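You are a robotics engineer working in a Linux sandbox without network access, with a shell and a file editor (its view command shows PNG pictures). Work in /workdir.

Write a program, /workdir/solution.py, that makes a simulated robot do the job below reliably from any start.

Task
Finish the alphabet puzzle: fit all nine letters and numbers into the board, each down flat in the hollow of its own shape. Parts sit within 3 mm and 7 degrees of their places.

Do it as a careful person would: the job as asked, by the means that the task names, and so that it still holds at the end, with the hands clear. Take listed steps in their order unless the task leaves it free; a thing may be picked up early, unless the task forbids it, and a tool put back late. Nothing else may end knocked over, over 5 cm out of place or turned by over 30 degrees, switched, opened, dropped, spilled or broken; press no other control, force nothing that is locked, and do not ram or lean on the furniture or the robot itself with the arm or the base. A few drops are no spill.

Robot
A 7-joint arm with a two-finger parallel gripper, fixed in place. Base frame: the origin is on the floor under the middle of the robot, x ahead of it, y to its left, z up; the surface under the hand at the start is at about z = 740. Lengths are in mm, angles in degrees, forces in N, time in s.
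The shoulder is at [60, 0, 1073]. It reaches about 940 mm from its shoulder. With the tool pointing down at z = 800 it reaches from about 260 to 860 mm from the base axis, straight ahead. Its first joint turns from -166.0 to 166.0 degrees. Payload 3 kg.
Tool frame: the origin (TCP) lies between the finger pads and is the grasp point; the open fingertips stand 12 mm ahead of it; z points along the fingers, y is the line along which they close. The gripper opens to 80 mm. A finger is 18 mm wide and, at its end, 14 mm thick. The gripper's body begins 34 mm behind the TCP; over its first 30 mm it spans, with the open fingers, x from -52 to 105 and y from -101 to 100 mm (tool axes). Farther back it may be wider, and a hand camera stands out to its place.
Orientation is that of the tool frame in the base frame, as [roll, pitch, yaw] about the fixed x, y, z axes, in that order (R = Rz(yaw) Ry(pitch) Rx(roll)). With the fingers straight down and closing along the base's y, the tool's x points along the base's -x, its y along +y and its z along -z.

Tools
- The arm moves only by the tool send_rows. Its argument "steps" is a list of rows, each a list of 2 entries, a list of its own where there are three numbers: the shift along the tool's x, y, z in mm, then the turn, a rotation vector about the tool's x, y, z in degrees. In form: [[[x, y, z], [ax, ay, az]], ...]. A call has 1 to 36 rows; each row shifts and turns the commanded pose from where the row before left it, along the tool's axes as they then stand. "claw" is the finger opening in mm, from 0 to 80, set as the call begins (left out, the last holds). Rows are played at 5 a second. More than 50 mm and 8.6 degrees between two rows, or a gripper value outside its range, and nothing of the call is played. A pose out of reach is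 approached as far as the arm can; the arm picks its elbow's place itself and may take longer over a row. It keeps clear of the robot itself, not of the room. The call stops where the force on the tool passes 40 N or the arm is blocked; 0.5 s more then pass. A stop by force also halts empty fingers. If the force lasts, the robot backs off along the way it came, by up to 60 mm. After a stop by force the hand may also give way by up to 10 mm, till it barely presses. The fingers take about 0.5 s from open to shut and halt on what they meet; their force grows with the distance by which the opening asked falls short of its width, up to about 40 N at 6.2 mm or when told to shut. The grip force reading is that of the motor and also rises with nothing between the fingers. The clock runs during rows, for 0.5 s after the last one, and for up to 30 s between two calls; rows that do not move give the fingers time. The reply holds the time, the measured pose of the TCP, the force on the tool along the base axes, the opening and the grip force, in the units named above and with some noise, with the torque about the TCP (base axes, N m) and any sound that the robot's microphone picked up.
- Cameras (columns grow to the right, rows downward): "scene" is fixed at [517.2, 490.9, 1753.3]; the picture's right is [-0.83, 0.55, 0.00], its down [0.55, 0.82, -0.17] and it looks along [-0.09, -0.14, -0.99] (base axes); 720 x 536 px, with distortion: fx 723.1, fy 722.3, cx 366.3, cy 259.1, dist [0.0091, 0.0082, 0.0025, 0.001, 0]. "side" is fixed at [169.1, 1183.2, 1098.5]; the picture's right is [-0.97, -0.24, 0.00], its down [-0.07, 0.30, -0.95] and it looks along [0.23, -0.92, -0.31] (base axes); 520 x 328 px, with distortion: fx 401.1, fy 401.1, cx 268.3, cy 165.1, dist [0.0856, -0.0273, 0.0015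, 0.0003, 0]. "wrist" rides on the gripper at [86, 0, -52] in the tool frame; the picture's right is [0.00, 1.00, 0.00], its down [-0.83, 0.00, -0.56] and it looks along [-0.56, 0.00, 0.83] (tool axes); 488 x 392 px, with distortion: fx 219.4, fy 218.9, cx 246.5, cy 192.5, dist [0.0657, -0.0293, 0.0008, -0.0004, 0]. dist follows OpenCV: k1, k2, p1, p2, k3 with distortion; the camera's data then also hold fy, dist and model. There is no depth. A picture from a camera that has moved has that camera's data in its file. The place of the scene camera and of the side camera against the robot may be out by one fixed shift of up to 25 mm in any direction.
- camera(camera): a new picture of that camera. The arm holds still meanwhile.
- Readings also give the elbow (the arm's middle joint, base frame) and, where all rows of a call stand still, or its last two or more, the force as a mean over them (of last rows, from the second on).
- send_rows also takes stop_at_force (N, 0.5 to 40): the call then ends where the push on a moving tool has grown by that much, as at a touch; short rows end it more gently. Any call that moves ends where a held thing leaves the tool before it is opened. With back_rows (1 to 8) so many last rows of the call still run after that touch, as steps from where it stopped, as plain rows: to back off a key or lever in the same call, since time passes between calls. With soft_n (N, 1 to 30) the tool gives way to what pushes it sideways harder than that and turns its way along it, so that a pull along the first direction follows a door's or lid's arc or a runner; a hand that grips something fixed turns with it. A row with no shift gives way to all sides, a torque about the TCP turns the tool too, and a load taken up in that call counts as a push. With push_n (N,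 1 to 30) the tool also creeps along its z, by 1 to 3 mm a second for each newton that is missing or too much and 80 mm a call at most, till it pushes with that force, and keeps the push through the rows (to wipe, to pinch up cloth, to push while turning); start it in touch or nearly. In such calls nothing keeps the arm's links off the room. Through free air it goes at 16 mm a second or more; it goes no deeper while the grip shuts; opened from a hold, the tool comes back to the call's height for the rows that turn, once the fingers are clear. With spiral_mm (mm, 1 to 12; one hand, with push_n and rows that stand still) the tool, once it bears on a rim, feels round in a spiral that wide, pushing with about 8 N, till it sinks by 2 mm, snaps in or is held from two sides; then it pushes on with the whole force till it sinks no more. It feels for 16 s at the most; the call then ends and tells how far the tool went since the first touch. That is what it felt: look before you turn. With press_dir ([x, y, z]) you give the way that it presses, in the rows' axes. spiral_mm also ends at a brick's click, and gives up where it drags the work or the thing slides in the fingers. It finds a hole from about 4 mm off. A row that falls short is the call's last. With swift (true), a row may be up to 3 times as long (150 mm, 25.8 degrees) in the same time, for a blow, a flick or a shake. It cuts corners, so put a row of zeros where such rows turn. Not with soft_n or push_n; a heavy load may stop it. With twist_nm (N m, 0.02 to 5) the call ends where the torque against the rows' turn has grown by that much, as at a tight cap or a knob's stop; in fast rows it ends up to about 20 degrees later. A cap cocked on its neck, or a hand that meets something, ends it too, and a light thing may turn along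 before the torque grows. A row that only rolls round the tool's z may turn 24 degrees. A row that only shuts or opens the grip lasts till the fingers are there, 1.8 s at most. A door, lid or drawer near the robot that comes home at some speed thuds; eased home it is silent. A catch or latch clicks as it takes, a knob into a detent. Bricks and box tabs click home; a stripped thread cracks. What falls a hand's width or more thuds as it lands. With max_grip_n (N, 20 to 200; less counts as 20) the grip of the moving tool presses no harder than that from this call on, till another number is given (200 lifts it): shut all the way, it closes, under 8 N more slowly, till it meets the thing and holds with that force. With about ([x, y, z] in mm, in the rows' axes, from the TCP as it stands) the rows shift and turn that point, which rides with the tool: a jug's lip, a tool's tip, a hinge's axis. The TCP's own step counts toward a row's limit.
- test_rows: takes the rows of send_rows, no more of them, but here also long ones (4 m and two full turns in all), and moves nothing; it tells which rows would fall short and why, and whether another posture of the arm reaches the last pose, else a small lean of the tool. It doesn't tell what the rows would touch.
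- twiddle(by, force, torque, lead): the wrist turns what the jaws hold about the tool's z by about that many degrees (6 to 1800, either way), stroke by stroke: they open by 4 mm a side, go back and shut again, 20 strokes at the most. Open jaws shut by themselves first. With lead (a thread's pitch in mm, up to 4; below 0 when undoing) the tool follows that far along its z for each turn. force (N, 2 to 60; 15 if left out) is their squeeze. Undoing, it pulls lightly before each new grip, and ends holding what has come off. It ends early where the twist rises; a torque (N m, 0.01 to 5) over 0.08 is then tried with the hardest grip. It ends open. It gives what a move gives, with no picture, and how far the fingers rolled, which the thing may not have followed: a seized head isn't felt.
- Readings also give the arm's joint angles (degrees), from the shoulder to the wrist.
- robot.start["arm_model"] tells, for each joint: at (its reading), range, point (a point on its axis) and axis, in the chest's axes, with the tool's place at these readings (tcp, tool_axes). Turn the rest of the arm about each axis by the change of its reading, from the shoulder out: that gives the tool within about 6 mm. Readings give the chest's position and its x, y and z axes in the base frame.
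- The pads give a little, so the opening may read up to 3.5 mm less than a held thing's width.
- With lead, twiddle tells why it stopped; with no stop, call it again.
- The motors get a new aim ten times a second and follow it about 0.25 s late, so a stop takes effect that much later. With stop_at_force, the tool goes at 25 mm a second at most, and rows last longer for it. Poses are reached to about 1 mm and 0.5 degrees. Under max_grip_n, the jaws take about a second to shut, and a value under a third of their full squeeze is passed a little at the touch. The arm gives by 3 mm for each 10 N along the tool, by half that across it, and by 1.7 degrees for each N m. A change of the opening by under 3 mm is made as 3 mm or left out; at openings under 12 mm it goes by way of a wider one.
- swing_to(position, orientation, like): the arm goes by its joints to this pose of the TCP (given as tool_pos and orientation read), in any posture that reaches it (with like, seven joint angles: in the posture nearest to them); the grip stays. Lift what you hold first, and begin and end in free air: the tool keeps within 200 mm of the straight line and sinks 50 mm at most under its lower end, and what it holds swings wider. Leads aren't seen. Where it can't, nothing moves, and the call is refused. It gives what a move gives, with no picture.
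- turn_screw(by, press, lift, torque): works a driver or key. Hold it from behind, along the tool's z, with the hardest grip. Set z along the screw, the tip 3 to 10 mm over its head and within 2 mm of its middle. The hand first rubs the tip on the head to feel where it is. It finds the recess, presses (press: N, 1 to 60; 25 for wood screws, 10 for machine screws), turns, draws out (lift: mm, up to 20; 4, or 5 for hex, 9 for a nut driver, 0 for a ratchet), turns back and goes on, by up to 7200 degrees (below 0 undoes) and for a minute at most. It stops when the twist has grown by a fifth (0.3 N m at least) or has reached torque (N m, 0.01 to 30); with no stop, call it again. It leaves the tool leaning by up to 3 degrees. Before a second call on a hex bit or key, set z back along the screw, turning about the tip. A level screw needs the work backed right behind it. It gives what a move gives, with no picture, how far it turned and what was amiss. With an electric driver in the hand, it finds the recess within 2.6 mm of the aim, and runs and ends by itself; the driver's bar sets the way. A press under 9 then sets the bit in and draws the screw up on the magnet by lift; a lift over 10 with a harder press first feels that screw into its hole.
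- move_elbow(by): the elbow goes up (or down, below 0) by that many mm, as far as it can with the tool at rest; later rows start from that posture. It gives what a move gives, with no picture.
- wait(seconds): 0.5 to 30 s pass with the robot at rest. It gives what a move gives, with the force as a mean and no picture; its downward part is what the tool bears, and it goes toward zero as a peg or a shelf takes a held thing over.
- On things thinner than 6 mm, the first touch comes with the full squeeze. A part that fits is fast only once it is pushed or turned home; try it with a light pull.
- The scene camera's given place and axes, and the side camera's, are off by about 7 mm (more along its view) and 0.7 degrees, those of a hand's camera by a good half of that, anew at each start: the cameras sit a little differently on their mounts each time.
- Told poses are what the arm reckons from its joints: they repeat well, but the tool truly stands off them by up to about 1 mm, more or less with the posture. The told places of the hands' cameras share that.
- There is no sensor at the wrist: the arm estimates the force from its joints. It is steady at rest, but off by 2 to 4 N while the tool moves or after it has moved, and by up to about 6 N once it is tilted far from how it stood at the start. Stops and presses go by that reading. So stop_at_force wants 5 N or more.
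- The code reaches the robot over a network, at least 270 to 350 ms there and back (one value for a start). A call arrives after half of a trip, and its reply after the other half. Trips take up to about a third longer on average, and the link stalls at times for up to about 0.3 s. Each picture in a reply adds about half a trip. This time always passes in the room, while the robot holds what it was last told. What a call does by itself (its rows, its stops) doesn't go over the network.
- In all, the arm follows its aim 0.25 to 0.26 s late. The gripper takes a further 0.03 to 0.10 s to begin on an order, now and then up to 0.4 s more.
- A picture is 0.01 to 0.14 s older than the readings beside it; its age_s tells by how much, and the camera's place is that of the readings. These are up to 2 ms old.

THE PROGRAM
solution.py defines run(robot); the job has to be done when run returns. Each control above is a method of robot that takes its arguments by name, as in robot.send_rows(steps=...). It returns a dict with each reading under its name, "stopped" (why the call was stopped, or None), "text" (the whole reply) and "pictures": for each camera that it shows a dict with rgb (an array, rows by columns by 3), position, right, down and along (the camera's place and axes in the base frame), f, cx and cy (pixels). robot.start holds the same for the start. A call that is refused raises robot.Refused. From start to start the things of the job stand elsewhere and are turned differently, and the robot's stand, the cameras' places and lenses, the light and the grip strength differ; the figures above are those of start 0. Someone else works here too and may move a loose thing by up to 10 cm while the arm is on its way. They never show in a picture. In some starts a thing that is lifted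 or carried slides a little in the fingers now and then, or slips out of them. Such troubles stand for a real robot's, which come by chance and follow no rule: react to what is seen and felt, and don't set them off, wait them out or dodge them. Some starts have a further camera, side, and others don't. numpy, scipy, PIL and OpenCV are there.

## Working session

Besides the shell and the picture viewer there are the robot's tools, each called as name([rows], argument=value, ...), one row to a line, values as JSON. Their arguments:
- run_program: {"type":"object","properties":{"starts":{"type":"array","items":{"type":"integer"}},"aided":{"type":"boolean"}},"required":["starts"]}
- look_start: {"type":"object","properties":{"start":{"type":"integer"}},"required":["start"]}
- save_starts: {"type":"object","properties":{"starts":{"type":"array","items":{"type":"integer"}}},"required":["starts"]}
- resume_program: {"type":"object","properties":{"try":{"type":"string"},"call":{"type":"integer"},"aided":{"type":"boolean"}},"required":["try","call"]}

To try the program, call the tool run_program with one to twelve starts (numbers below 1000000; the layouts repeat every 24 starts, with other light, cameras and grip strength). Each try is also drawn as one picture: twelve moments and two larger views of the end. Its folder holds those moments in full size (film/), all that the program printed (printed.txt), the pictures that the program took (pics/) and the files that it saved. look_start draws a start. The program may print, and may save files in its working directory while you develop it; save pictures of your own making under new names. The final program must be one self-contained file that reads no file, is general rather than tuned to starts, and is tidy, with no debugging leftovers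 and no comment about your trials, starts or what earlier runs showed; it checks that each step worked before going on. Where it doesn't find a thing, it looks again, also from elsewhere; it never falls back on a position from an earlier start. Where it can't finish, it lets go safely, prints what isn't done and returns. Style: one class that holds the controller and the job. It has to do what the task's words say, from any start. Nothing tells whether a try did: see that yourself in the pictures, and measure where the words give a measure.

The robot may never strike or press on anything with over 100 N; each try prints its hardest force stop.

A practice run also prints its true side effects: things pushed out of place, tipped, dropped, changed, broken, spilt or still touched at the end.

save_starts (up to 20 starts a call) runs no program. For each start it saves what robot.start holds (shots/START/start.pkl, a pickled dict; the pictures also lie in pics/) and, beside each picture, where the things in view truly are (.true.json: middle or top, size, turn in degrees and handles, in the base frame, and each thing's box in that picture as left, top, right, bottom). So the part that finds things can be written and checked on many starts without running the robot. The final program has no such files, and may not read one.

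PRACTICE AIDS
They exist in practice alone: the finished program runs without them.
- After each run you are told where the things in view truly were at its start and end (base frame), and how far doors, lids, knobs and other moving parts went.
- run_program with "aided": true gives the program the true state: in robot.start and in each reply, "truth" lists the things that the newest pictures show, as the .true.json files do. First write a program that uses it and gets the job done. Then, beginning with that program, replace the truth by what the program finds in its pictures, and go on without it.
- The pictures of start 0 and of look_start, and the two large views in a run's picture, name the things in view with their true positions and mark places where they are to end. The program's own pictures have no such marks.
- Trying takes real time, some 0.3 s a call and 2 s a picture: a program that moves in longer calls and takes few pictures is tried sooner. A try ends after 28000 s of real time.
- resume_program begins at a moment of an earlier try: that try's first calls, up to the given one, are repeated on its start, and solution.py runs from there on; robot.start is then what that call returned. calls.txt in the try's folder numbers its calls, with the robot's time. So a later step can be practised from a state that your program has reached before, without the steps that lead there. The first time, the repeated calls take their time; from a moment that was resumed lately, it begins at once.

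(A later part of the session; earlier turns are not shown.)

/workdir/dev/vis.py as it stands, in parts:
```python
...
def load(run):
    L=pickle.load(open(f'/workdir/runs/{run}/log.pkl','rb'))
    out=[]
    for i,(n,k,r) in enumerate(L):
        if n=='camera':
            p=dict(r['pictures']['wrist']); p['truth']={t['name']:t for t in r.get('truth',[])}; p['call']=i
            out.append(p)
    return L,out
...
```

```bash
cd /workdir/dev; cat parts/2_vision.py
```

```text
    # ---- Geometry ----

    @staticmethod
    def frame(position=(0, 0, 0), turn=(0, 0, 0)):
        T = np.eye(4)
        T[:3, :3] = Rotation.from_rotvec(turn, degrees=True).as_matrix()
        T[:3, 3] = position
        return T

    @staticmethod
    def twist(T):
        return np.r_[T[:3, 3], Rotation.from_matrix(T[:3, :3]).as_rotvec(degrees=True)]

    @staticmethod
    def apply(T, points):
        return np.asarray(points) @ T[:3, :3].T + T[:3, 3]

    @staticmethod
    def box(xs, ys, zs):
        return np.stack(np.meshgrid(xs, ys, zs), -1).reshape(-1, 3).astype(float)

    @staticmethod
    def tilt(T):
        return np.degrees(np.arccos(min(T[2, 2], 1)))

    def raised(self, T, height):
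        return self.frame(height * UP) @ T

    def levelled(self, T):
        return self.frame(T[:3, 3], UP * np.degrees(np.arctan2(T[1, 0] - T[0, 1], T[0, 0] + T[1, 1])))

    def gap(self, shape, A, B):
        """The farthest that any point of a piece is from itself in two poses."""
        return norm(self.apply(A, shape.body) - self.apply(B, shape.body), axis=1).max()

    # ---- Shapes ----

    def make_shape(self, name):
        colour, cell, strokes = GLYPHS[name]
        axis = np.arange(-SPAN, SPAN + GRID / 2, GRID)
        x, y = np.meshgrid(axis, axis)
        field = np.full(x.shape, np.inf)
        for stroke in strokes:
            points = []
            for part in stroke:
                if len(part) == 2:
                    points.append(part)
                else:
                    t = np.radians(np.linspace(part[4], part[5], 40))
                    points += zip(part[0] + part[2] * np.cos(t), part[1] + part[3] * np.sin(t))
            for (ax, ay), (bx, by) in zip(points, points[1:]):
                dx, dy = bx - ax, by - ay
                t = np.clip(((x - ax) * dx + (y - ay) * dy) / (dx * dx + dy * dy + 1e-9), 0, 1)
                field = np.minimum(field, np.hypot(x - ax - t * dx, y - ay - t * dy) - STROKE)
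        depth = ndimage.distance_transform_edt(ndimage.binary_fill_holes(field < 0)) * GRID
        shape = SimpleNamespace(name=name, colour=colour, cell=self.frame([*cell, 0]),
                                face=(field < 0).astype(np.float32), field=np.where(depth > 2, -depth, field),
                                centre=np.array([x[field < 0].mean(), y[field < 0].mean(), 0]))
        shape.rim, shape.normals = self.outline(shape, 0)
        shape.hollow, shape.hollow_normals = self.outline(shape, PLAY)
        shape.body = np.r_[shape.rim[::4], shape.rim[::4] + HEIGHT * UP]
        return shape

    @staticmethod
    def distance(shape, points):
        """Signed distance from a shape's outer outline, seen from above."""
        index = [(points[..., 1] + SPAN) / GRID, (points[..., 0] + SPAN) / GRID]
        beyond = np.maximum(np.abs(points[..., :2]).max(-1) - SPAN, 0)
        return ndimage.map_coordinates(shape.field, index, order=1, mode="nearest") + beyond

    def outline(self, shape, offset):
        inside = (shape.field < offset).astype(np.uint8)
        contours, _ = cv2.findContours(inside, cv2.RETR_EXTERNAL, cv2.CHAIN_APPROX_NONE)
        points = np.pad(max(contours, key=len)[::3, 0] * GRID - SPAN, ((0, 0), (0, 1)))
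        for _ in range(2):
            slope = np.stack([self.distance(shape, points + e) - self.distance(shape, points - e)
                              for e in 0.3 * np.eye(3)], 1) / 0.6
            size = norm(slope, axis=1)
            normals = slope / size[:, None]
            points = points - normals * (self.distance(shape, points) - offset)[:, None]
        return points[size > 0.95], normals[size > 0.95]

    def clearances(self, shape, points, eye, levels):
        """Distances from a shape's outline at which the lines of sight to the points pass the given heights."""
        share = (np.asarray(levels) - points[:, 2:]) / (eye[2] - points[:, 2:] + 1e-9)
        return self.distance(shape, points[:, None] + (eye - points)[:, None] * share[..., None])

    def silhouette(self, shape, eye):
        """Points and normals of a piece's visible outline; the eye is given in the piece's frame."""
        sight = eye - shape.rim - HEIGHT / 2 * UP
        slope = np.arctan(-(sight * shape.normals).sum(1) / (sight[:, 2] + 1e-9))
        inset = CHAMFER * (np.abs(slope) > np.pi / 4)
        height = np.where(slope > 0, HEIGHT - CHAMFER + inset, CHAMFER - inset)
        points = shape.rim - shape.normals * inset[:, None] + np.outer(height, UP)
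        normals = shape.normals * np.cos(slope)[:, None] + np.outer(np.sin(slope), UP)
        flanks = np.flatnonzero((slope * np.roll(slope, 1) < 0) & (norm(sight[:, :2], axis=1) > 0.4 * sight[:, 2]))
        for level in np.arange(3, HEIGHT - 2, 1.5):
            points = np.r_[points, shape.rim[flanks] + level * UP]
            normals = np.r_[normals, shape.normals[flanks]]
        levels = np.linspace(CHAMFER, HEIGHT - CHAMFER, 16)
        free = self.clearances(shape, points + 1.5 * normals, eye, levels).min(1) > 0.7
        return points[free], normals[free]

    # ---- Pictures ----

    def make_view(self, picture):
        told = np.eye(4)
        told[:3, :3] = Rotation.from_matrix(np.c_[picture["right"], picture["down"], picture["along"]]).as_matrix()
        told[:3, 3] = picture["position"]
        rgb = picture["rgb"].astype(np.float32)
        return SimpleNamespace(told=told, pose=told, rgb=rgb, masks={}, wood=rgb[..., 0] - 0.6 * rgb[..., 2],
                               hsv=cv2.cvtColor(cv2.GaussianBlur(rgb, (0, 0), 0.6) / 255, cv2.COLOR_RGB2HSV),
                               focal=np.array([picture["f"], picture.get("fy", picture["f"])]),
                               middle=np.array([picture["cx"], picture["cy"]]), dist=picture.get("dist", np.zeros(5)),
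                               fingers=np.zeros(rgb.shape[:2], np.uint8), clutter=np.zeros(rgb.shape[:2], np.uint8))

    @staticmethod
    def pixels(view, points):
        """Projects points that are given in the camera's frame."""
        x, y = np.clip(np.moveaxis(points[..., :2] / np.maximum(points[..., 2:], 1), -1, 0), -1.6, 1.6)
        k1, k2, p1, p2, k3 = view.dist
        r2 = np.minimum(x * x + y * y, 2.3)
        gain = 1 + r2 * (k1 + r2 * (k2 + r2 * k3))
        return np.stack([x * gain + 2 * p1 * x * y + p2 * (r2 + 2 * x * x),
                         y * gain + p1 * (r2 + 2 * y * y) + 2 * p2 * x * y], -1) * view.focal + view.middle

    @staticmethod
    def ground(view, pixel, height):
        """Where the line of sight through a pixel meets a level plane; None if it does so far away or never."""
        lens = np.array([[view.focal[0], 0, view.middle[0]], [0, view.focal[1], view.middle[1]], [0, 0, 1]])
        xy = cv2.undistortPoints(np.array([[pixel]], float), lens, np.array(view.dist, float))[0, 0]
        ray = view.pose[:3, :3] @ np.r_[xy, 1]
        if ray[2] > -0.35 * norm(ray):
            return None
        return view.pose[:3, 3] + ray * (height - view.pose[2, 3]) / ray[2]

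    @staticmethod
    def sample(image, uv, how=cv2.INTER_LINEAR):
        uv = uv.astype(np.float32)
        return cv2.remap(image, uv[..., 0], uv[..., 1], how)

    def rectify(self, view, image, centre, half, step):
        """An image as it lies on the level plane through centre; columns run along x and rows along y."""
        x, y = np.meshgrid(*[np.arange(-half, half + 1) * step] * 2)
        points = np.stack([x, y, 0 * x], -1) + centre
        return self.sample(image, self.pixels(view, self.apply(inv(view.pose), points)))

    def cover(self, view, mask, T, points):
        uv = self.pixels(view, self.apply(inv(view.pose) @ T, points))
        hull = cv2.convexHull(np.round(uv).astype(np.int32))
        cv2.fillConvexPoly(mask, hull, 1)
        cv2.polylines(mask, [hull], True, 1, 5)

    @staticmethod
    def colour_mask(view, colour, pale=False):
        """How surely each pixel has a piece's colour; with pale, that colour under glare counts too."""
        if (colour, pale) not in view.masks:
            hue, width, least = COLOURS[colour]
            least *= 0.6 if pale else 1
            off = np.abs((view.hsv[..., 0] - hue + 180) % 360 - 180)
            view.masks[colour, pale] = (np.clip((1.25 - off / width) * 2, 0, 1)
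                                        * np.clip((view.hsv[..., 1] - least) / 0.16 + 0.5, 0, 1)
                                        * np.clip(view.hsv[..., 2] / 0.04 - 1, 0, 1))
        return view.masks[colour, pale]

    # ---- Rough finding, by templates ----

    def spot_board(self, view):
        half, step = 175, 4.0
        centre = self.ground(view, view.middle, self.top)
        if centre is None:
            return None
        coloured = np.max([self.colour_mask(view, colour) for colour in COLOURS], 0)
        red, blue = (self.rectify(view, view.rgb[..., k] * (1 - coloured), centre, half, step) for k in (0, 2))
        wood = np.clip((red - blue) / (cv2.morphologyEx(red, cv2.MORPH_CLOSE, np.ones((13, 13))) + 10), 0.1, 0.5)
        x, y = np.meshgrid(np.arange(-36, 37) * step, np.arange(-30, 31) * step)
        points = np.stack([x, y, 0 * x], -1)
        outside = (np.abs(points[..., :2]) > BOARD_HALF).any(-1)
        hollows = np.min([self.distance(s, points - s.cell[:3, 3]) for s in self.shapes.values()], 0) < PLAY
        top = ~outside & ~hollows
        template = (top / top.sum() - 0.7 * hollows / hollows.sum() - 0.3 * outside / outside.sum()).astype(np.float32)
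        best, pose = 0.05, None
        for yaw in range(0, 360, 4):
            turn = cv2.getRotationMatrix2D((half, half), yaw, 1)
            scores = cv2.matchTemplate(cv2.warpAffine(wood, turn, wood.shape, borderValue=0.1), template, cv2.TM_CCORR)
            _, score, _, (column, row) = cv2.minMaxLoc(scores)
            if score > best:
                shift = np.array([column + 36 - half, row + 30 - half, 0]) * step
                best, pose = score, self.frame(centre, yaw * UP) @ self.frame(shift)
        return pose

    def match_shape(self, view, shape, pixel, floor):
        """Scores and poses with which a piece lying flat at the height floor matches the colour round a pixel."""
        half, size, step = 34, 28, 1.5
        centre = self.ground(view, pixel, floor + HEIGHT / 2)
        if centre is None or not 250 < norm(centre[:2] - self.shoulder[:2]) < 1050:
            return []
        drift = (view.pose[:2, 3] - centre[:2]) / (view.pose[2, 3] - centre[2]) * HEIGHT / 2 / step
        patch = self.rectify(view, self.colour_mask(view, shape.colour), centre, half, step)
        if patch.sum() * step ** 2 < 250:
            return []
        matches = []
        for yaw in range(0, 360, 5):
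            layers = []
            for share in np.linspace(-1, 1, 7):
                turn = cv2.getRotationMatrix2D((SPAN / GRID,) * 2, -yaw, GRID / step)
                turn[:, 2] += size - SPAN / GRID + share * drift
                layers.append(cv2.warpAffine(shape.face, turn, (2 * size + 1,) * 2))
            template = cv2.GaussianBlur(np.max(layers, 0), (0, 0), 0.6)
            _, score, _, corner = cv2.minMaxLoc(cv2.matchTemplate(patch, template, cv2.TM_CCOEFF_NORMED))
            place = centre[:2] + (np.array(corner) + size - half) * step
            matches.append((score, self.frame([*place, floor], yaw * UP)))
        scores = np.array([score for score, _ in matches])
        peaks = (scores >= np.roll(scores, 1)) & (scores > np.roll(scores, -1)) & (scores > scores.max() - 0.1)
        return [matches[k] for k in np.flatnonzero(peaks)]

    def spot_piece(self, view, shape, floor):
        """Likely poses of a piece in a view, the best first. Patches that its seated twin in colour makes are left out."""
        mask = self.colour_mask(view, shape.colour) > 0.5
        twins = [s for s in self.shapes.values() if s.colour == shape.colour and s is not shape]
        _, _, stats, middles = cv2.connectedComponentsWithStats(mask.astype(np.uint8))
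        found = []
        for k in np.argsort(-stats[1:, cv2.CC_STAT_AREA])[:6] + 1:
            matches = self.match_shape(view, shape, middles[k], floor)
            rivals = [score for twin in twins for score, _ in self.match_shape(view, twin, middles[k], floor)]
            found += [m for m in matches if m[0] > max(0.6, max(rivals, default=0) - 0.01)]
        return [pose for _, pose in sorted(found, key=lambda match: -match[0])]

    # ---- Exact measuring, by edges ----

    def search_lines(self, view, T, points, normals, span, hidden):
        """Short lines across the expected edges that are in sight, along which the true edges are sought."""
        C = inv(view.pose) @ T
        seen, across = self.apply(C, points), normals @ C[:3, :3].T
        uv = self.pixels(view, seen)
        along = np.cross(across, seen)
        tangent = self.pixels(view, seen + 0.1 * along / norm(along, axis=1)[:, None]) - uv
        n = np.c_[tangent[:, 1], -tangent[:, 0]] / (norm(tangent, axis=1)[:, None] + 1e-12)
        n *= np.sign(((self.pixels(view, seen + 0.1 * across) - uv) * n).sum(1))[:, None]
        keep = (seen[:, 2] > 20) & (uv > 5).all(1) & (uv < np.array(hidden.shape[::-1]) - 6).all(1)
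        keep[keep] = hidden[tuple(np.round(uv[keep, ::-1]).astype(int).T)] == 0
        if keep.sum() < 5:
            return None
        return SimpleNamespace(view=view, points=points[keep], uv=uv[keep], n=n[keep], sought=keep.sum(),
                               steps=np.arange(-span, span + 0.1, 0.5))

    def profile(self, lines, image, shift, how=cv2.INTER_CUBIC):
        return self.sample(image, lines.uv[:, None] + lines.n[:, None] * (lines.steps + shift)[:, None], how)

    @staticmethod
    def summits(lines, score, valid):
        """Moves each line's pixel to the peak of its score, and drops the lines that have none."""
        best = np.clip(score.argmax(1), 1, len(lines.steps) - 2)
        a, b, c = (score[np.arange(len(score)), best + k] for k in (-1, 0, 1))
        offset = lines.steps[best] + 0.25 * (a - c) / np.minimum(a - 2 * b + c, -1e-9)
        keep = valid & (b >= a) & (b >= c) & (b > 4)
        lines.points, lines.uv, lines.n = lines.points[keep], (lines.uv + lines.n * offset[:, None])[keep], lines.n[keep]
        return lines

    def piece_edges(self, shape, view, T, span):
        points, normals = self.silhouette(shape, self.apply(inv(T), view.pose[:3, 3]))
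        if self.board is not None:
            on_board = self.apply(inv(self.board) @ T, points)
            sunk = (np.abs(on_board[:, :2]) < BOARD_HALF).all(1) & (on_board[:, 2] < -1.5)
            points, normals = points[~sunk], normals[~sunk]
        lines = self.search_lines(view, T, points, normals, span, view.fingers)
        if lines is None:
            return None
        step = 0
        for pale, weight in ((False, 1.0), (True, 0.7)):
            inner, deeper, outer = (self.profile(lines, self.colour_mask(view, shape.colour, pale), shift, cv2.INTER_LINEAR)
                                    for shift in (-1.5, -2.5, 2))
            step = np.maximum(step, weight * (np.maximum(inner, deeper) - outer))
        contrast = norm(self.profile(lines, view.rgb, 0.5) - self.profile(lines, view.rgb, -0.5), axis=2)
        coarse = (step * np.sqrt(contrast)).argmax(1)
        near = np.abs(lines.steps - lines.steps[coarse, None]) <= 1
        return self.summits(lines, contrast * near, step[np.arange(len(step)), coarse] > 0.3)

    def board_edges(self, view, T, span):
        """Edges at which the board's top hides what lies behind it, and the far edges of the hollows' floors."""
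        eye = self.apply(inv(T), view.pose[:3, 3])
        points, normals = [], []
        for shape in self.shapes.values():
            if shape.name in self.seated:
                continue
            here = eye - shape.cell[:3, 3]
            facing = ((here - shape.hollow) * shape.hollow_normals).sum(1) / here[2]
            edge = shape.hollow - np.outer(facing < 0, FLOOR * UP)
            floor = self.clearances(shape, edge - 2 * shape.hollow_normals, here, [0, -FLOOR / 2, -FLOOR]).max(1) < 0.1
            keep = floor & ((facing > 0.03) | (facing < -0.35) & (span < 3))
            points.append(edge[keep] + shape.cell[:3, 3])
            normals.append(shape.hollow_normals[keep])
        for outward in np.r_[np.eye(3)[:2], -np.eye(3)[:2]]:
            reach, length = np.abs(outward[:2]) @ BOARD_HALF, np.abs(outward[1::-1]) @ BOARD_HALF - 15
            if eye @ outward < reach - 5:
                points.append(reach * outward + np.outer(np.arange(-length, length, 2), np.cross(UP, outward)))
                normals.append(np.tile(-outward, (len(points[-1]), 1)))
        points, normals = np.concatenate(points), np.concatenate(normals)
        steep = norm((points - eye)[:, :2], axis=1) < 1.7 * eye[2]
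        lines = self.search_lines(view, T, points[steep], normals[steep], span, view.clutter)
        if lines is None:
            return None
        return self.summits(lines, self.profile(lines, view.wood, 0.5) - self.profile(lines, view.wood, -0.5), True)

    def misfit(self, edges, C):
        """Pixels by which the edges of a thing at the pose C in the camera's frame miss those that were found."""
        return ((self.pixels(edges.view, self.apply(C, edges.points)) - edges.uv) * edges.n).sum(1)

    @staticmethod
    def solve(residuals, x, spread, scale):
        """Robust least squares, with a prior of the given spread about zero."""
        for _ in range(4):
            r = residuals(x)
            J = np.stack([(residuals(x + 0.01 * e) - r) / 0.01 for e in np.eye(len(x))], 1)
            w = 1 / (1 + (r / scale) ** 2) / (2 * scale) ** 2
            x = x - np.linalg.solve(J.T @ (J * w[:, None]) + np.diag(spread ** -2.0), J.T @ (w * r) + x / spread ** 2)
        return x

    def fit(self, finder, views, start, spread, spans):
        """The pose near start that fits the edges best; support is the share of the expected edges that it explains."""
        def moved(x):
            return start @ self.frame(x[:3], x[3:])

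        def residuals(x):
            return np.concatenate([self.misfit(edges, inv(edges.view.pose) @ moved(x)) for edges in found])

        x = np.zeros(6)
        for span in spans:
            found = [edges for edges in (finder(view, moved(x), span) for view in views) if edges]
            if sum(len(edges.points) for edges in found) < 20:
                return SimpleNamespace(pose=start, support=0.0)
            x = self.solve(residuals, x, np.array(spread, float), span / 5)
        support = min((np.abs(self.misfit(e, inv(e.view.pose) @ moved(x))) < 0.9).sum() / e.sought for e in found)
        return SimpleNamespace(pose=moved(x), support=support)

    def fit_piece(self, shape, views, start, spread, spans):
        return self.fit(lambda *where: self.piece_edges(shape, *where), views, start, spread, spans)
```

```bash
cd /workdir/dev; cat parts/3_arm.py
```

```text
    # ---- The arm ----

    def tool(self):
        T = self.frame(self.reading["tool_pos"])
        T[:3, :3] = Rotation.from_euler("xyz", self.reading["orientation"], degrees=True).as_matrix()
        return T

    def bearing(self, point):
        return np.degrees(np.arctan2(point[1] - self.shoulder[1], point[0] - self.shoulder[0]))

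    def turn_of(self, T):
        """The hand's turn against the arm, which the last joint limits."""
        return (np.degrees(np.arctan2(-T[0, 1], T[1, 1])) - self.bearing(T[:3, 3]) + 130) % 360 - 130

    def hand_down(self, point, turn):
        return self.frame(point, (self.bearing(point) + turn) * UP) @ self.frame(turn=(0, 180, 0))

    def stretch(self, T):
        """The distance from shoulder to wrist at a pose of the tool."""
        back = self.shoulder - T[:3, 3] + WRIST_BACK * T[:3, 2]
        along = back @ T[:3, 2]
        return np.hypot(along, norm(back - along * T[:3, 2]) - WRIST_SIDE)

    def reachable(self, T, slack=0.0):
        return (self.stretch(T) < REACH + slack and TURNS[0] - 2 * slack < self.turn_of(T) < TURNS[1] + 2 * slack
                and norm(T[:2, 3] - self.shoulder[:2]) > 280)

    def path(self, start, end, step):
        """Poses along a straight line, with the hand turning the way round that its joint allows."""
        turns = self.turn_of(start), self.turn_of(end)
        leans = [self.twist(inv(self.hand_down(T[:3, 3], turn)) @ T)[3:] for T, turn in zip((start, end), turns)]
        swing = abs(turns[1] - turns[0]) + abs(self.bearing(end[:3, 3]) - self.bearing(start[:3, 3]))
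        count = int(max(norm(end[:3, 3] - start[:3, 3]) / step, (swing + norm(leans[1] - leans[0])) / 7.5)) + 1
        limit = max(REACH, self.stretch(start), self.stretch(end)) + 1
        poses = []
        for share in np.linspace(0, 1, count + 1)[1:]:
            T = self.hand_down(start[:3, 3] + share * (end - start)[:3, 3], turns[0] + share * (turns[1] - turns[0]))
            T = T @ self.frame(turn=leans[0] + share * (leans[1] - leans[0]))
            while self.stretch(T) > limit:
                T[:2, 3] -= (T[:2, 3] - self.shoulder[:2]) / norm(T[:2, 3] - self.shoulder[:2])
            poses.append(T)
        return poses

    def move(self, *targets, step=35.0, **options):
        """Goes through the targets with a short rest at each. False if the arm was stopped on the way."""
        rows, last = [], self.tool()
        for target in targets:
            for T in self.path(last, target, step) + [target]:
                row = self.twist(inv(last) @ T)
                rows.append([row[:3].tolist(), row[3:].tolist()])
                last = T
        rows.append([[0, 0, 0], [0, 0, 0]])
        for first in range(0, len(rows), 36):
            self.reading = self.robot.send_rows(steps=rows[first:first + 36], **options)
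            if self.reading["stopped"]:
                print("    stopped:", self.reading["stopped"], self.reading["tool_pos"], self.reading["contact_force"], self.reading["grip_width"])  #D
                return False
        return True

    def go(self, *targets, **options):
        if not self.move(*targets, **options):
            raise RuntimeError(f"the arm was stopped ({self.reading['stopped']})")
        if norm(self.tool()[:3, 3] - targets[-1][:3, 3]) > 8:
            raise RuntimeError("the arm fell short of its aim")

    def travel(self, target, **options):
        """Up, across above the pieces, and down."""
        here = self.tool()
        level = self.top + HEIGHT + TIP + 12
        ends = [self.raised(T, max(level - T[2, 3], 0)) for T in (here, target)]
        stops = [T for T, end in zip(ends, (here, target)) if T[2, 3] > end[2, 3] + 1]
        self.go(*stops, target, **options)

    def settle(self, target, centre, tolerance):
        """Brings a point that rides with the tool to its aim, sideways, by correcting what the joints' friction leaves."""
        for _ in range(6):
            miss = self.twist(inv(target @ centre) @ self.tool() @ centre)
            print("    settle", miss)  #D
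            if norm(miss[:2]) + 0.45 * abs(miss[5]) < tolerance and abs(miss[2]) < 1:
                return
            self.go(self.raised(target, 3), target)

    def set_claw(self, opening):
        self.reading = self.robot.send_rows(steps=[[[0, 0, 0], [0, 0, 0]]] * 4, claw=float(np.clip(opening, 0, 80)))

    def straighten_arm(self):
        """The elbow wanders to the side as the hand turns, which eats up the last joint's range."""
        joints = self.reading["joint angles"]
        if abs(joints[2]) < 45:
            return
        here = self.tool()
        turn = np.clip(self.turn_of(here), -60, 150)
        radius = min(norm(here[:2, 3] - self.shoulder[:2]), 600)
        bearing = self.bearing(here[:3, 3])
        point = self.apply(self.frame([*self.shoulder[:2], 0], bearing * UP), [radius, 0, self.top + 170])
        rest = self.hand_down(point, turn)
        self.travel(rest)
        angles = Rotation.from_matrix(rest[:3, :3]).as_euler("xyz", degrees=True)
        try:
            self.reading = self.robot.swing_to(position=point.tolist(), orientation=angles.tolist(),
                                               like=[bearing, 20, 0, 110, 0, 50, -turn])
        except self.robot.Refused:
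            pass
        print("    straighten", joints, self.reading["joint angles"])  #D

    # ---- Grips ----

    def find_grips(self, shape):
        """All ways to pinch a piece so that both pads bear near their middles, opposite each other."""
        grips = []
        for angle in range(0, 180, 3):
            turned = self.frame(HEIGHT * UP, angle * UP)
            x, y, _ = self.apply(inv(turned), shape.rim).T
            middle = self.apply(inv(turned), shape.centre)[0]
            options = []
            for shift in np.arange(-24, 24.1, 1.0):
                near, wide = np.abs(x - shift) < 3.5, np.abs(x - shift) < PAD + 4
                if near.sum() < 4 or np.ptp(y[wide]) > np.ptp(y[near]) + 0.2:
                    continue
                patches = [x[wide & (np.abs(x - shift) < PAD) & (np.abs(y - end) < 0.15)]
                           for end in (y[near].min(), y[near].max())]
                low, high = max(p.min() for p in patches), min(p.max() for p in patches)
                if low - high < 0.04 * np.ptp(y[near]):
                    cost = (0.1 * abs(shift - middle) + 0.3 * abs(shift - (low + high) / 2) + 0.5 * max(low - high + 2, 0)
                            - 0.1 * max(np.ptp(p) for p in patches))
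                    options.append((cost, shift, y[near].min(), y[near].max()))
            for cost, shift, left, right in sorted(options)[:1]:
                for flip in ((180, 0, 0), (0, 180, 0)):
                    grips.append(SimpleNamespace(pose=turned @ self.frame([shift, (left + right) / 2, 0], flip),
                                                 width=right - left, cost=cost))
        return grips

    def leaning(self, lean):
        """The tool's pose in a grip's frame, with the fingers' lowest corner at the depth of the bite."""
        contact = -lean / 5
        depth = BITE - (PAD - abs(contact)) * np.sin(np.radians(abs(lean)))
        return self.frame([0, 0, depth], [0, lean, 0]) @ self.frame([-contact, 0, -TIP])

    def room(self, name, T, opening):
        """The least gap between the hand at a pose and the other pieces; below zero if it can't be there."""
        body = self.apply(T, np.r_[self.box([-28, 28], [-101, 101], [-34]), self.box([-52, 105], [-25, 25], [-48])])
        if not self.reachable(T) or body[:, 2].min() < self.top + HEIGHT - DEPTH + 4:
            return -1.0
        sides = np.outer([-1, 1], opening / 2 + np.linspace(0, FINGER, 3)).ravel()
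        fingers = self.apply(T, self.box(np.linspace(-PAD, PAD, 4), sides, [TIP - BITE, TIP]))
        return min([self.distance(self.shapes[other], self.apply(inv(pose), fingers)).min()
                    for other, pose in self.pieces.items()
                    if other != name and norm(pose[:2, 3] - T[:2, 3]) < 110], default=50.0)

    def choose_grip(self, shape, goal):
        """The best grip that suits both where a piece lies and its goal, if one is given; None if there is none."""
        ends = [self.pieces[shape.name]] + ([] if goal is None else [goal])
        now, best, least = self.turn_of(self.tool()), None, np.inf
        for lean in LEANS:
            leaning = self.leaning(lean)
            for grip in self.grips[shape.name]:
                cost = grip.cost + 0.25 * abs(lean)
                tools = [end @ grip.pose @ leaning for end in ends]
                turns = [self.turn_of(T) for T in tools]
                cost += 0.004 * np.abs(np.diff([now] + turns)).sum() + sum(0.03 * max(abs(t - 50) - 115, 0) for t in turns)
                cost += sum(0.06 * max(self.stretch(T) - REACH + 25, 0) for T in tools)
                if cost < least:
                    room = min(self.room(shape.name, T, grip.width + 8) for T in tools)
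                    cost += 0.5 * max(8 - room, 0)
                    if room > 1 and cost < least:
                        least, best = cost, SimpleNamespace(tool=grip.pose @ leaning, width=grip.width, goal=goal)
                        best.info = (lean, np.round(turns), round(room, 1), round(cost, 1), round(grip.width, 1), grip.pose[:2, 3], np.round([self.stretch(T) for T in tools]))  #D
        return best

    def seat(self, shape):
        return self.board @ shape.cell @ self.frame(-DEPTH * UP)

    def resting_place(self, shape, pose):
        """A free spot well within reach, with the piece turned against the arm as it is at the given pose."""
        others = [T[:2, 3] for name, T in self.pieces.items() if name != shape.name]
        free = [spot for spot in self.vacated if all(norm(spot[:2] - other) > 70 for other in others)]
        if not free:
            return None
        spot = min(free, key=lambda p: abs(norm(p[:2] - self.shoulder[:2]) - 600))
        turn = self.twist(self.levelled(pose))[5] + self.bearing(spot) - self.bearing(pose[:3, 3])
        return self.frame(spot, turn * UP)

    def plan(self, shape):
        """A grip for the way into the hollow, or else one for a stop at a spot where the piece can be taken anew."""
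        plan = self.choose_grip(shape, self.seat(shape))
        if plan:
            plan.direct = True
            return plan
        stop = self.resting_place(shape, self.pieces[shape.name])
        plan = None if stop is None else self.choose_grip(shape, stop)
        if plan is None:
            raise RuntimeError("there is no way to grip it")
        plan.direct = False
        return plan

    def overlook(self, tool, point):
        """A pose near that of the tool from which the camera sees a point as steeply as the reach allows."""
        ahead = np.cross(tool[:3, 1], -UP)
        ahead /= norm(ahead)
        beside = ((tool @ self.camera_seat)[:3, 3] - point) @ ahead
        for distance, height in ((32, 32), (55, 50), (85, 70), (115, 100)):
            T = self.frame((distance - beside) * ahead + height * UP) @ tool
            seen = self.apply(inv(T @ self.camera_seat), point + 32 * ahead)
            if self.reachable(T, 2) and seen[1] > -0.8 * seen[2]:
                break
        return T
```

```bash
cd /workdir/dev; cat parts/4_job.py; cat parts/5_dev.py
```

```text
    # ---- Looking ----

    def told_shift(self, view):
        """The fixed shift, in the base frame, between the places told with the pictures and those in the readings."""
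        self.sightings.append((self.tool(), view.told[:3, 3].copy()))
        A = np.concatenate([np.c_[T[:3, :3], np.eye(3)[:, :2]] for T, _ in self.sightings])
        b = np.concatenate([place - T[:3, 3] for T, place in self.sightings])
        x = np.linalg.solve(A.T @ A + np.diag([0, 0, 0, 0.02, 0.02]), A.T @ b)
        self.camera_seat[:3, 3] = x[:3]
        return np.r_[x[3:], 0]

    def look(self, camera="wrist"):
        view = self.make_view(self.robot.camera(camera=camera)["pictures"][camera])
        if camera == "wrist":
            view.told[:3, 3] -= self.told_shift(view)
        view.pose = view.told @ self.mounts[camera]
        if camera == "wrist":
            view.tool = view.told @ inv(self.camera_seat)
            half = self.reading["grip_width"] / 2
            for side in (-1, 1):
                self.cover(view, view.fingers, view.tool, self.box([-PAD, PAD], [side * half, side * (half + FINGER)], [-6, TIP]))
                self.cover(view, view.fingers, view.tool, self.box([-12, 12], [side * half, side * (half + 35)], [-40, -4]))
            view.clutter = view.fingers.copy()
            if self.held:
                self.pieces[self.held.shape.name] = view.tool @ self.held.pose
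            for name, pose in self.pieces.items():
                if self.apply(inv(view.pose), pose[:3, 3])[2] > 40:
                    self.cover(view, view.clutter, pose, self.shapes[name].body)
        return view

    def vantage(self, point, turn, back, height, side=0):
        """A pose from which the camera looks at a point from high up, drawn in till the arm reaches it."""
        T = self.hand_down([*point[:2], self.top + height], turn) @ self.frame([back, side, 0])
        while self.stretch(T) > REACH - 15:
            T[:2, 3] -= 5 * (T[:2, 3] - self.shoulder[:2]) / norm(T[:2, 3] - self.shoulder[:2])
        return T

    def sweep(self):
        """Views of the whole table: from the fixed camera, and from the hand as it goes round."""
        yield self.look("scene")
        ahead = 0 if self.board is None else self.bearing(self.board[:3, 3])
        for radius in (450, 680):
            for bearing in (0, 30, 60, -30, -60):
                point = self.apply(self.frame(self.shoulder, (ahead + bearing) * UP), [radius, 0, 0])
                self.travel(self.vantage(point, 0, 0, 220))
                yield self.look()
                if radius < 500 and abs(bearing) > 45:
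                    yield self.look("scene")

    def find_board(self, view):
        """The board's pose from a single view of the hand's camera, or None."""
        rough = self.spot_board(view)
        if rough is None:
            return None
        fit = self.fit(self.board_edges, [view], rough, [20, 20, 5, 0.5, 0.5, 10], (10, 8, 5, 3, 2))
        print("    board", self.twist(fit.pose), "%.2f" % fit.support)  #D
        return fit.pose if fit.support > 0.55 else None

    def first_sight_of_board(self):
        for view in self.sweep():
            rough = self.spot_board(view)
            if rough is not None and 300 < norm(rough[:2, 3] - self.shoulder[:2]) < 900:
                self.travel(self.vantage(rough[:3, 3], 0, 60, 170))
                board = self.find_board(self.look())
                if board is not None:
                    return board
        raise RuntimeError("the board was not found")

    def feel_top(self, board):
        """The height of the board's top, as the shut fingers feel it between the hollows."""
        spots = self.apply(board, self.box([-43, 43], [-34, 34], [0]))
        for spot in sorted(spots, key=lambda p: norm(p - self.shoulder)):
            touch = self.hand_down(spot + TIP * UP, self.turn_of(self.tool()))
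            self.travel(self.raised(touch, 35), claw=0)
            if self.move(self.raised(touch, 10), step=5, stop_at_force=8) \
                    and not self.move(self.raised(touch, -10), step=1, stop_at_force=6):
                top = self.tool()[2, 3] - TIP - 0.3
                self.go(self.raised(touch, 35))
                return top
        raise RuntimeError("the board's top was not felt")

    def calibrate(self):
        """Finds how the hand's camera sits on its mount, and with it the board, from views all round."""
        def residuals(x):
            mount, pose = self.frame(x[:3], x[3:6]), board @ self.frame(x[6:9], x[9:])
            return np.concatenate([self.misfit(edges, inv(edges.view.told @ mount) @ pose) for edges in found])

        board, found = self.first_sight_of_board(), []
        for turn, back, side in ((-85, 40, 60), (5, 20, -60), (185, 20, -60), (95, 40, 60)):
            self.travel(self.vantage(board[:3, 3], turn, back, 120, side))
            view = self.look()
            pose = self.find_board(view)
            if pose is not None:
                board = pose
                found.append(self.board_edges(view, pose, 2))
        if len(found) < 3:
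            raise RuntimeError("the board was not seen from all sides")
        self.top = self.feel_top(board)
        board = self.levelled(board)
        board[2, 3] = self.top
        x, spread = np.zeros(12), np.array([10, 10, 10, 1, 1, 1, 30, 30, 0.01, 0.02, 0.02, 10])
        for scale in (10, 3, 1, 0.5):
            x = self.solve(residuals, x, spread, scale)
        print("  calibration", x, "top", self.top, "mad %.2f" % np.median(np.abs(residuals(x))))  #D
        if np.median(np.abs(residuals(x))) > 1:
            raise RuntimeError("the views of the board disagree")
        self.mounts["wrist"] = self.frame(x[:3], x[3:6])
        self.board = board @ self.frame(x[6:9], x[9:])

    def survey(self):
        """Places the fixed camera by the board, and notes where it shows the pieces."""
        view = self.make_view(self.robot.start["pictures"]["scene"])
        rough = self.spot_board(view)
        if rough is not None and norm(rough[:3, 3] - self.board[:3, 3]) < 60:
            fit = self.fit(self.board_edges, [view], rough, [10, 10, 0.1, 0.1, 0.1, 3], (4, 3, 2))
            self.mounts["scene"] = inv(view.told) @ self.board @ inv(fit.pose) @ view.told
            view.pose = view.told @ self.mounts["scene"]
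        for name, shape in self.shapes.items():
            for pose in self.spot_piece(view, shape, self.top - 10)[:1]:
                self.pieces[name] = pose

    def measure_piece(self, shape, views, start, spans):
        """A piece's pose: lying flat if that explains the views as well as any tilt does."""
        free = self.fit_piece(shape, views, start, [10, 10, 10, 15, 15, 15], spans)
        flat = self.fit_piece(shape, views, self.levelled(free.pose), [5, 5, 5, 0.01, 0.01, 5], (3, 2))
        return flat if self.tilt(free.pose) < 2 or flat.support > free.support - 0.03 else free

    def locate(self, shape, view):
        """Measures a piece in a view of the hand's camera, near its last known pose or wherever else it shows."""
        last = self.pieces.get(shape.name)
        starts = [] if last is None else [last]
        for again in (False, True):
            if again:
                floor = self.top - 10 if last is None else min(last[2, 3], self.top)
                starts = self.spot_piece(view, shape, floor)[:8]
            fits = [self.measure_piece(shape, [view], start, (12, 8, 5, 3, 2)) for start in starts]
            best = max(fits, key=lambda fit: fit.support, default=None)
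            print("    locate", again, ["%.2f" % f.support for f in fits], best and self.twist(best.pose))  #D
            if best and best.support > (0.6 if again else 0.85):
                self.pieces[shape.name] = best.pose
                return True
        return False

    def search(self, shape):
        """Looks for a piece round its last known place, then all over the table."""
        def views():
            if last is not None:
                for turn in (self.turn_of(self.tool()), 90):
                    self.travel(self.vantage(last[:3, 3], np.clip(turn, -80, 180), 20, 170))
                    yield self.look()
            yield from self.sweep()

        last = self.pieces.pop(shape.name, None)
        for view in views():
            for rough in self.spot_piece(view, shape, self.top - 10)[:2]:
                self.pieces[shape.name] = rough
                self.travel(self.vantage(rough[:3, 3], np.clip(self.turn_of(self.tool()), -80, 180), -20, 85))
                if self.locate(shape, self.look()):
                    return
                del self.pieces[shape.name]
        raise RuntimeError("it was not found")

    def check_board(self, view):
        """Measures the board anew; True if it has moved so far that the hand must look again."""
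        fit = self.fit(self.board_edges, [view], self.board, [3, 3, 0.5, 0.03, 0.03, 1], (5, 3, 2, 2))
        print("    board change", self.twist(inv(self.board) @ fit.pose), "%.2f" % fit.support)  #D
        pose = fit.pose
        if fit.support < 0.55:
            self.travel(self.vantage(self.board[:3, 3], np.clip(self.turn_of(self.tool()), -80, 180), 50, 130))
            pose = self.find_board(self.look())
            if pose is None:
                raise RuntimeError("the board is not where it was")
        for name in self.seated:
            self.pieces[name] = pose @ inv(self.board) @ self.pieces[name]
        self.board = pose
        return fit.support < 0.55

    def check_hold(self, view):
        """Measures the piece between the fingers anew; True if it has slid."""
        held = self.held
        if self.reading["grip_width"] < held.width - 6:
            raise RuntimeError("it slipped out of the fingers")
        fit = self.fit_piece(held.shape, [view], view.tool @ held.seen, [5, 2, 5, 2, 10, 3], (10, 6, 3, 2, 2))
        seen = inv(view.tool) @ fit.pose
        print("    hold change", self.twist(inv(held.seen) @ seen), "%.2f" % fit.support, "gap %.2f" % self.gap(held.shape, seen, held.seen), self.reading["grip_width"])  #D
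        if fit.support < 0.5:
            raise RuntimeError("it does not sit in the fingers as it should")
        slid = self.gap(held.shape, seen, held.seen) > 1.2
        if slid:
            held.pose, held.seen = seen @ inv(held.seen) @ held.pose, seen
        return slid

    def is_seated(self, shape, views):
        fit = self.fit_piece(shape, views, self.seat(shape), [1, 1, 3, 3, 3, 2], (8, 5, 3, 2))
        print("    seated?", shape.name, self.twist(inv(self.seat(shape)) @ fit.pose), "%.2f" % fit.support, "gap %.2f" % self.gap(shape, fit.pose, self.seat(shape)))  #D
        self.pieces[shape.name] = fit.pose
        return fit.support > 0.55 and self.gap(shape, fit.pose, self.seat(shape)) < 3.2

    # ---- The job ----

    def approach(self, shape):
        """Brings the open fingers just over a piece that is still where it was measured, and returns the plan."""
        name = shape.name
        for _ in range(4):
            if name not in self.pieces:
                self.search(shape)
            plan, before = self.plan(shape), self.pieces[name]
            self.travel(self.overlook(before @ plan.tool, self.apply(before, HEIGHT * UP)), claw=plan.width + 8)
            above = self.look()
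            if not self.locate(shape, above):
                self.search(shape)
                continue
            if norm(self.pieces[name][:2, 3] - before[:2, 3]) > 15:
                continue
            plan, before = self.plan(shape), self.pieces[name]
            print("    plan", plan.direct, plan.info)  #D
            self.travel(self.raised(before @ plan.tool, BITE + 7), claw=plan.width + 8)
            fit = self.measure_piece(shape, [above, self.look()], before, (6, 3, 2, 2))
            print("    two views", self.twist(inv(before) @ fit.pose), "%.2f" % fit.support)  #D
            if fit.support > 0.7 and self.gap(shape, fit.pose, before) < 3:
                self.pieces[name] = fit.pose
                return plan
        raise RuntimeError("it could not be measured")

    def pick(self, shape, plan):
        pose = self.pieces[shape.name]
        self.go(pose @ plan.tool, step=3, stop_at_force=8)
        print("    at grasp", self.twist(inv(pose @ plan.tool) @ self.tool()))  #D
        self.set_claw(0)
        print("    closed", self.reading["grip_width"], plan.width, self.reading["grasp_force"])  #D
        if not -5 < self.reading["grip_width"] - plan.width < 2.5:
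            raise RuntimeError("the fingers did not close on it as planned")
        view = self.look()
        give = [0.1, 0.3, 0.3] if self.tilt(pose) < 1 else [3, 10, 10]
        lying = self.fit_piece(shape, [view], pose, [5, 5, *give, 10], (10, 6, 3, 2, 2))
        seen = self.fit_piece(shape, [view], lying.pose, [5, 2, 5, 2, 10, 3], (3, 2, 2))
        print("    in hand", self.twist(inv(pose) @ lying.pose), "%.2f" % lying.support, "free", self.twist(inv(lying.pose) @ seen.pose), "%.2f" % seen.support)  #D
        if lying.support < 0.55:
            raise RuntimeError("it does not sit in the fingers as it should")
        self.held = SimpleNamespace(shape=shape, width=self.reading["grip_width"],
                                    pose=inv(view.tool) @ lying.pose, seen=inv(view.tool) @ seen.pose)
        if self.tilt(pose) < 1 and pose[2, 3] < self.top - 8:
            self.vacated.append(pose[:3, 3])
        self.go(self.raised(self.tool(), self.top + HEIGHT + 5 - pose[2, 3]), step=10)

    def let_go(self):
        self.pieces[self.held.shape.name] = self.tool() @ self.held.pose
        self.set_claw(self.held.width + 7)
        self.held = None
        self.go(self.raised(self.tool(), 28), step=10)

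    def put_down(self, goal):
        self.travel(self.raised(goal, self.top + HEIGHT + 5 - goal[2, 3]) @ inv(self.held.pose))
        self.check_hold(self.look())
        tool = goal @ inv(self.held.pose)
        if self.move(self.raised(tool, 4), step=4, stop_at_force=6):
            self.move(self.raised(tool, -3), step=1, stop_at_force=5)
        self.let_go()

    def insert(self, shape):
        held = self.held
        for _ in range(2):
            self.travel(self.overlook(self.seat(shape) @ inv(held.pose), self.apply(self.board, shape.cell[:3, 3])))
            view = self.look()
            self.check_hold(view)
            if not self.check_board(view):
                break
        seat = self.seat(shape)
        self.go(self.raised(seat, DEPTH + HEIGHT + 3) @ inv(held.pose))
        for attempt in range(4):
            self.move(self.raised(seat, DEPTH + 3) @ inv(held.pose), step=4, stop_at_force=8)
            view = self.look()
            self.check_hold(view)
            again = self.fit(self.board_edges, [view], self.board, [3, 3, 0.5, 0.03, 0.03, 1], (3, 2, 2))  #D
            print("    board at hover", self.twist(inv(self.board @ shape.cell) @ again.pose @ shape.cell), "%.2f" % again.support)  #D
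            self.settle(self.raised(seat, DEPTH + 3) @ inv(held.pose), held.pose, 0.45)
            self.move(self.raised(seat, -2) @ inv(held.pose), step=1, stop_at_force=6)
            height = (self.tool() @ held.pose)[2, 3] - seat[2, 3]
            print("    INSERT", attempt, self.twist(inv(seat) @ self.tool() @ held.pose), self.reading["contact_force"])  #D
            if height < 2:
                self.check_hold(self.look())  #D
                return self.let_go()
        raise RuntimeError("it did not go into its hollow")

    def transfer(self, shape):
        self.straighten_arm()
        plan = self.approach(shape)
        self.pick(shape, plan)
        if not plan.direct:
            return self.put_down(plan.goal)
        self.insert(shape)
        if not self.is_seated(shape, [self.look()]):
            raise RuntimeError("it does not lie flat in its hollow")
        self.seated.add(shape.name)

    def recover(self):
        """Sets down what the hand still holds, and lifts the hand clear."""
        if self.held and self.reading["grip_width"] > self.held.width - 6:
            goal = self.resting_place(self.held.shape, self.tool() @ self.held.pose)
            if goal is not None:
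                return self.put_down(goal)
            return self.let_go()
        if self.held:
            self.pieces[self.held.shape.name] = self.levelled(self.tool() @ self.held.pose)
            self.held = None
        if self.reading["grasp_force"] > 5:
            self.set_claw(self.reading["grip_width"] + 8)
        self.move(self.raised(self.tool(), max(self.top + 50 - self.tool()[2, 3], 0)), step=10)

    def inspect(self):
        """Looks at the board from two sides, and strikes off the pieces that are not down in their hollows."""
        views = []
        for turn in (90, -90):
            self.travel(self.vantage(self.board[:3, 3], turn, 60, 110))
            views.append(self.look())
        self.seated = {name for name in self.seated if self.is_seated(self.shapes[name], views)}

    def fill_board(self):
        tries = dict.fromkeys(self.shapes, 0)
        while True:
            todo = [name for name in self.shapes if name not in self.seated and tries[name] < 3]
            if not todo:
                return
            name = min(todo, key=tries.get)
            tries[name] += 1
            print("  piece", name, tries[name], "t", self.reading["clock"], self.reading["joint angles"])  #D
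            try:
                self.transfer(self.shapes[name])
            except RuntimeError as trouble:
                print(f"{name}: {trouble}")
                self.recover()
            if len(self.seated) == len(self.shapes):
                self.inspect()

    def run(self):
        try:
            self.calibrate()
            self.survey()
            self.fill_board()
        except (RuntimeError, self.robot.Refused) as trouble:
            print(f"Stopped: {trouble}")
        self.move(self.raised(self.tool(), max(self.top + 200 - self.tool()[2, 3], 0)))
        missing = [name for name in self.shapes if name not in self.seated]
        print("Not in their hollows: " + ", ".join(missing) if missing else "All nine pieces lie in their hollows.")


def run(robot):
    Puzzle(robot).run()


import pickle
np.set_printoptions(precision=2, suppress=True, linewidth=200)
_run = run


class Logged:
    def __init__(self, robot):
        self.robot, self.start, self.Refused, self.log = robot, robot.start, robot.Refused, [("start", None, robot.start)]

    def __getattr__(self, name):
        def call(**k):
            try:
                r = getattr(self.robot, name)(**k)
            except self.Refused as e:
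                self.log.append((name, k, str(e)))
                raise
            self.log.append((name, k, r))
            if name == "camera":
                print("    [pic %d]" % (len(self.log) - 1))
            return r
        return call


def run(robot):
    robot = Logged(robot)
    try:
        _run(robot)
    finally:
        pickle.dump(robot.log, open("log.pkl", "wb"))
```

```bash
cd /workdir/dev; cat replay.py; python - <<'E'
import pickle
L=pickle.load(open('/workdir/runs/007_start0/log.pkl','rb'))
for n,k,r in L[:8]:
    print(n, list(r.keys()))
E
ls /workdir/runs
```

```text
"""Replays a logged run through a copy of the program, recording its views and fits."""
import sys, pickle, importlib.util, io, contextlib
import numpy as np, cv2
np.set_printoptions(precision=2,suppress=True,linewidth=200)
class End(Exception): pass
class Fake:
    class Refused(Exception): pass
    def __init__(s,L): s.L=L; s.i=0; s.start=L[0][2]
    def __getattr__(s,name):
        def call(**k):
            s.i+=1
            if s.i>=len(s.L) or s.L[s.i][0]!=name: raise End(f'diverged at {s.i}')
            if isinstance(s.L[s.i][2],str): raise Fake.Refused(s.L[s.i][2])
            return s.L[s.i][2]
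        return call
def module(path):
    sp=importlib.util.spec_from_file_location('m',path); m=importlib.util.module_from_spec(sp); sp.loader.exec_module(m); return m
def replay(run):
    import glob,os,copy
    d=glob.glob(f'/workdir/runs/{run}*')[0]; L=pickle.load(open(d+'/log.pkl','rb'))
    cache=f'/tmp/replay_{os.path.basename(d)}.pkl'
    if os.path.exists(cache): return L,pickle.load(open(cache,'rb'))
    m=module(d+'/solution.py'); F=Fake(L); K=m.Puzzle(F); rec={}
    look0=K.look
    def look(camera='wrist'):
        v=look0(camera); v.call=F.i
        rec[F.i]=dict(camera=camera,mount=K.mounts[camera].copy(),board=None if K.board is None else K.board.copy(),pieces={k:p.copy() for k,p in K.pieces.items()},seated=set(K.seated),
                      held=K.held and dict(name=K.held.shape.name,pose=K.held.pose.copy(),width=K.held.width),reading=K.reading,caller=sys._getframe(1).f_code.co_name,fits=[],top=K.top)
        return v
    K.look=look; fit0=K.fit
    def fit(finder,views,start,spread,spans):
        f=fit0(finder,views,start,spread,spans)
        if hasattr(views[-1],'call'):
            name=sys._getframe(1).f_locals.get('shape'); 
            rec[views[-1].call]['fits'].append(dict(what=name.name if sys._getframe(1).f_code.co_name=='fit_piece' else 'board',pose=f.pose,support=f.support,start=start,n=len(views)))
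        return f
    K.fit=fit
    with contextlib.redirect_stdout(io.StringIO()):
        try: K.run()
        except End as e: print(e,file=sys.stderr)
    pickle.dump(rec,open(cache,'wb'))
    return L,rec
def view_at(K,L,rec,i):
    r=rec[i]; K.mounts[r['camera']]=r['mount']; K.board=r['board']; K.pieces=dict(r['pieces']); K.seated=set(r['seated']); K.reading=r['reading']; K.top=r['top']
    from types import SimpleNamespace as NS
    K.held=r['held'] and NS(shape=K.shapes[r['held']['name']],pose=r['held']['pose'],width=r['held']['width'])
    K.robot=NS(camera=lambda camera:L[i][2]); return K.look(r['camera'])
def overlay(K,v,sets,S=2,crop=None):
    im=v.rgb[...,::-1].astype(np.uint8).copy()
    u0=np.zeros(2) if crop is None else np.array(crop[:2]); size=(im.shape[1]*S,im.shape[0]*S) if crop is None else (crop[2]*S,crop[3]*S)
    im=cv2.warpAffine(im,np.float32([[S,0,-S*u0[0]],[0,S,-S*u0[1]]]),size,flags=cv2.INTER_CUBIC)
    for c in cv2.findContours(v.fingers,cv2.RETR_EXTERNAL,cv2.CHAIN_APPROX_SIMPLE)[0]: cv2.polylines(im,[((c-u0)*S).astype(np.int32)],True,(255,255,0),1)
    for e,T in sets:
        if e is None: continue
        for q,rr in zip(e.uv,K.misfit(e,np.linalg.inv(v.pose)@T)):
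            cv2.circle(im,tuple(((q-u0)*S).round().astype(int)),1,(255,255,255) if abs(rr)<.3 else (0,255,0) if 0<rr<.8 else (255,0,255) if -.8<rr<0 else (0,0,0),-1)
    return im
start ['stopped', 'text', 'clock', 'tool_pos', 'orientation', 'contact_force', 'ft_torque', 'grip_width', 'grasp_force', 'joint angles', 'elbow', 'chest position', 'chest axes', 'truth', 'pictures', 'arm_model']
camera ['stopped', 'text', 'taken', 'truth', 'pictures']
send_rows ['stopped', 'text', 'clock', 'tool_pos', 'orientation', 'contact_force', 'mean force', 'ft_torque', 'grip_width', 'grasp_force', 'joint angles', 'elbow', "joints allow a turn about the tool's z of", 'chest position', 'chest axes', 'truth', 'pictures']
camera ['stopped', 'text', 'taken', 'truth', 'pictures']
send_rows ['stopped', 'text', 'clock', 'tool_pos', 'orientation', 'contact_force', 'mean force', 'ft_torque', 'grip_width', 'grasp_force', 'joint angles', 'elbow', "joints allow a turn about the tool's z of", 'chest position', 'chest axes', 'truth', 'pictures']
camera ['stopped', 'text', 'taken', 'truth', 'pictures']
send_rows ['stopped', 'text', 'clock', 'tool_pos', 'orientation', 'contact_force', 'mean force', 'ft_torque', 'grip_width', 'grasp_force', 'joint angles', 'elbow', "joints allow a turn about the tool's z of", 'chest position', 'chest axes', 'truth', 'pictures']
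camera ['stopped', 'text', 'taken', 'truth', 'pictures']
003_start17
004_start0
005_start1
006_start2
007_start0
```

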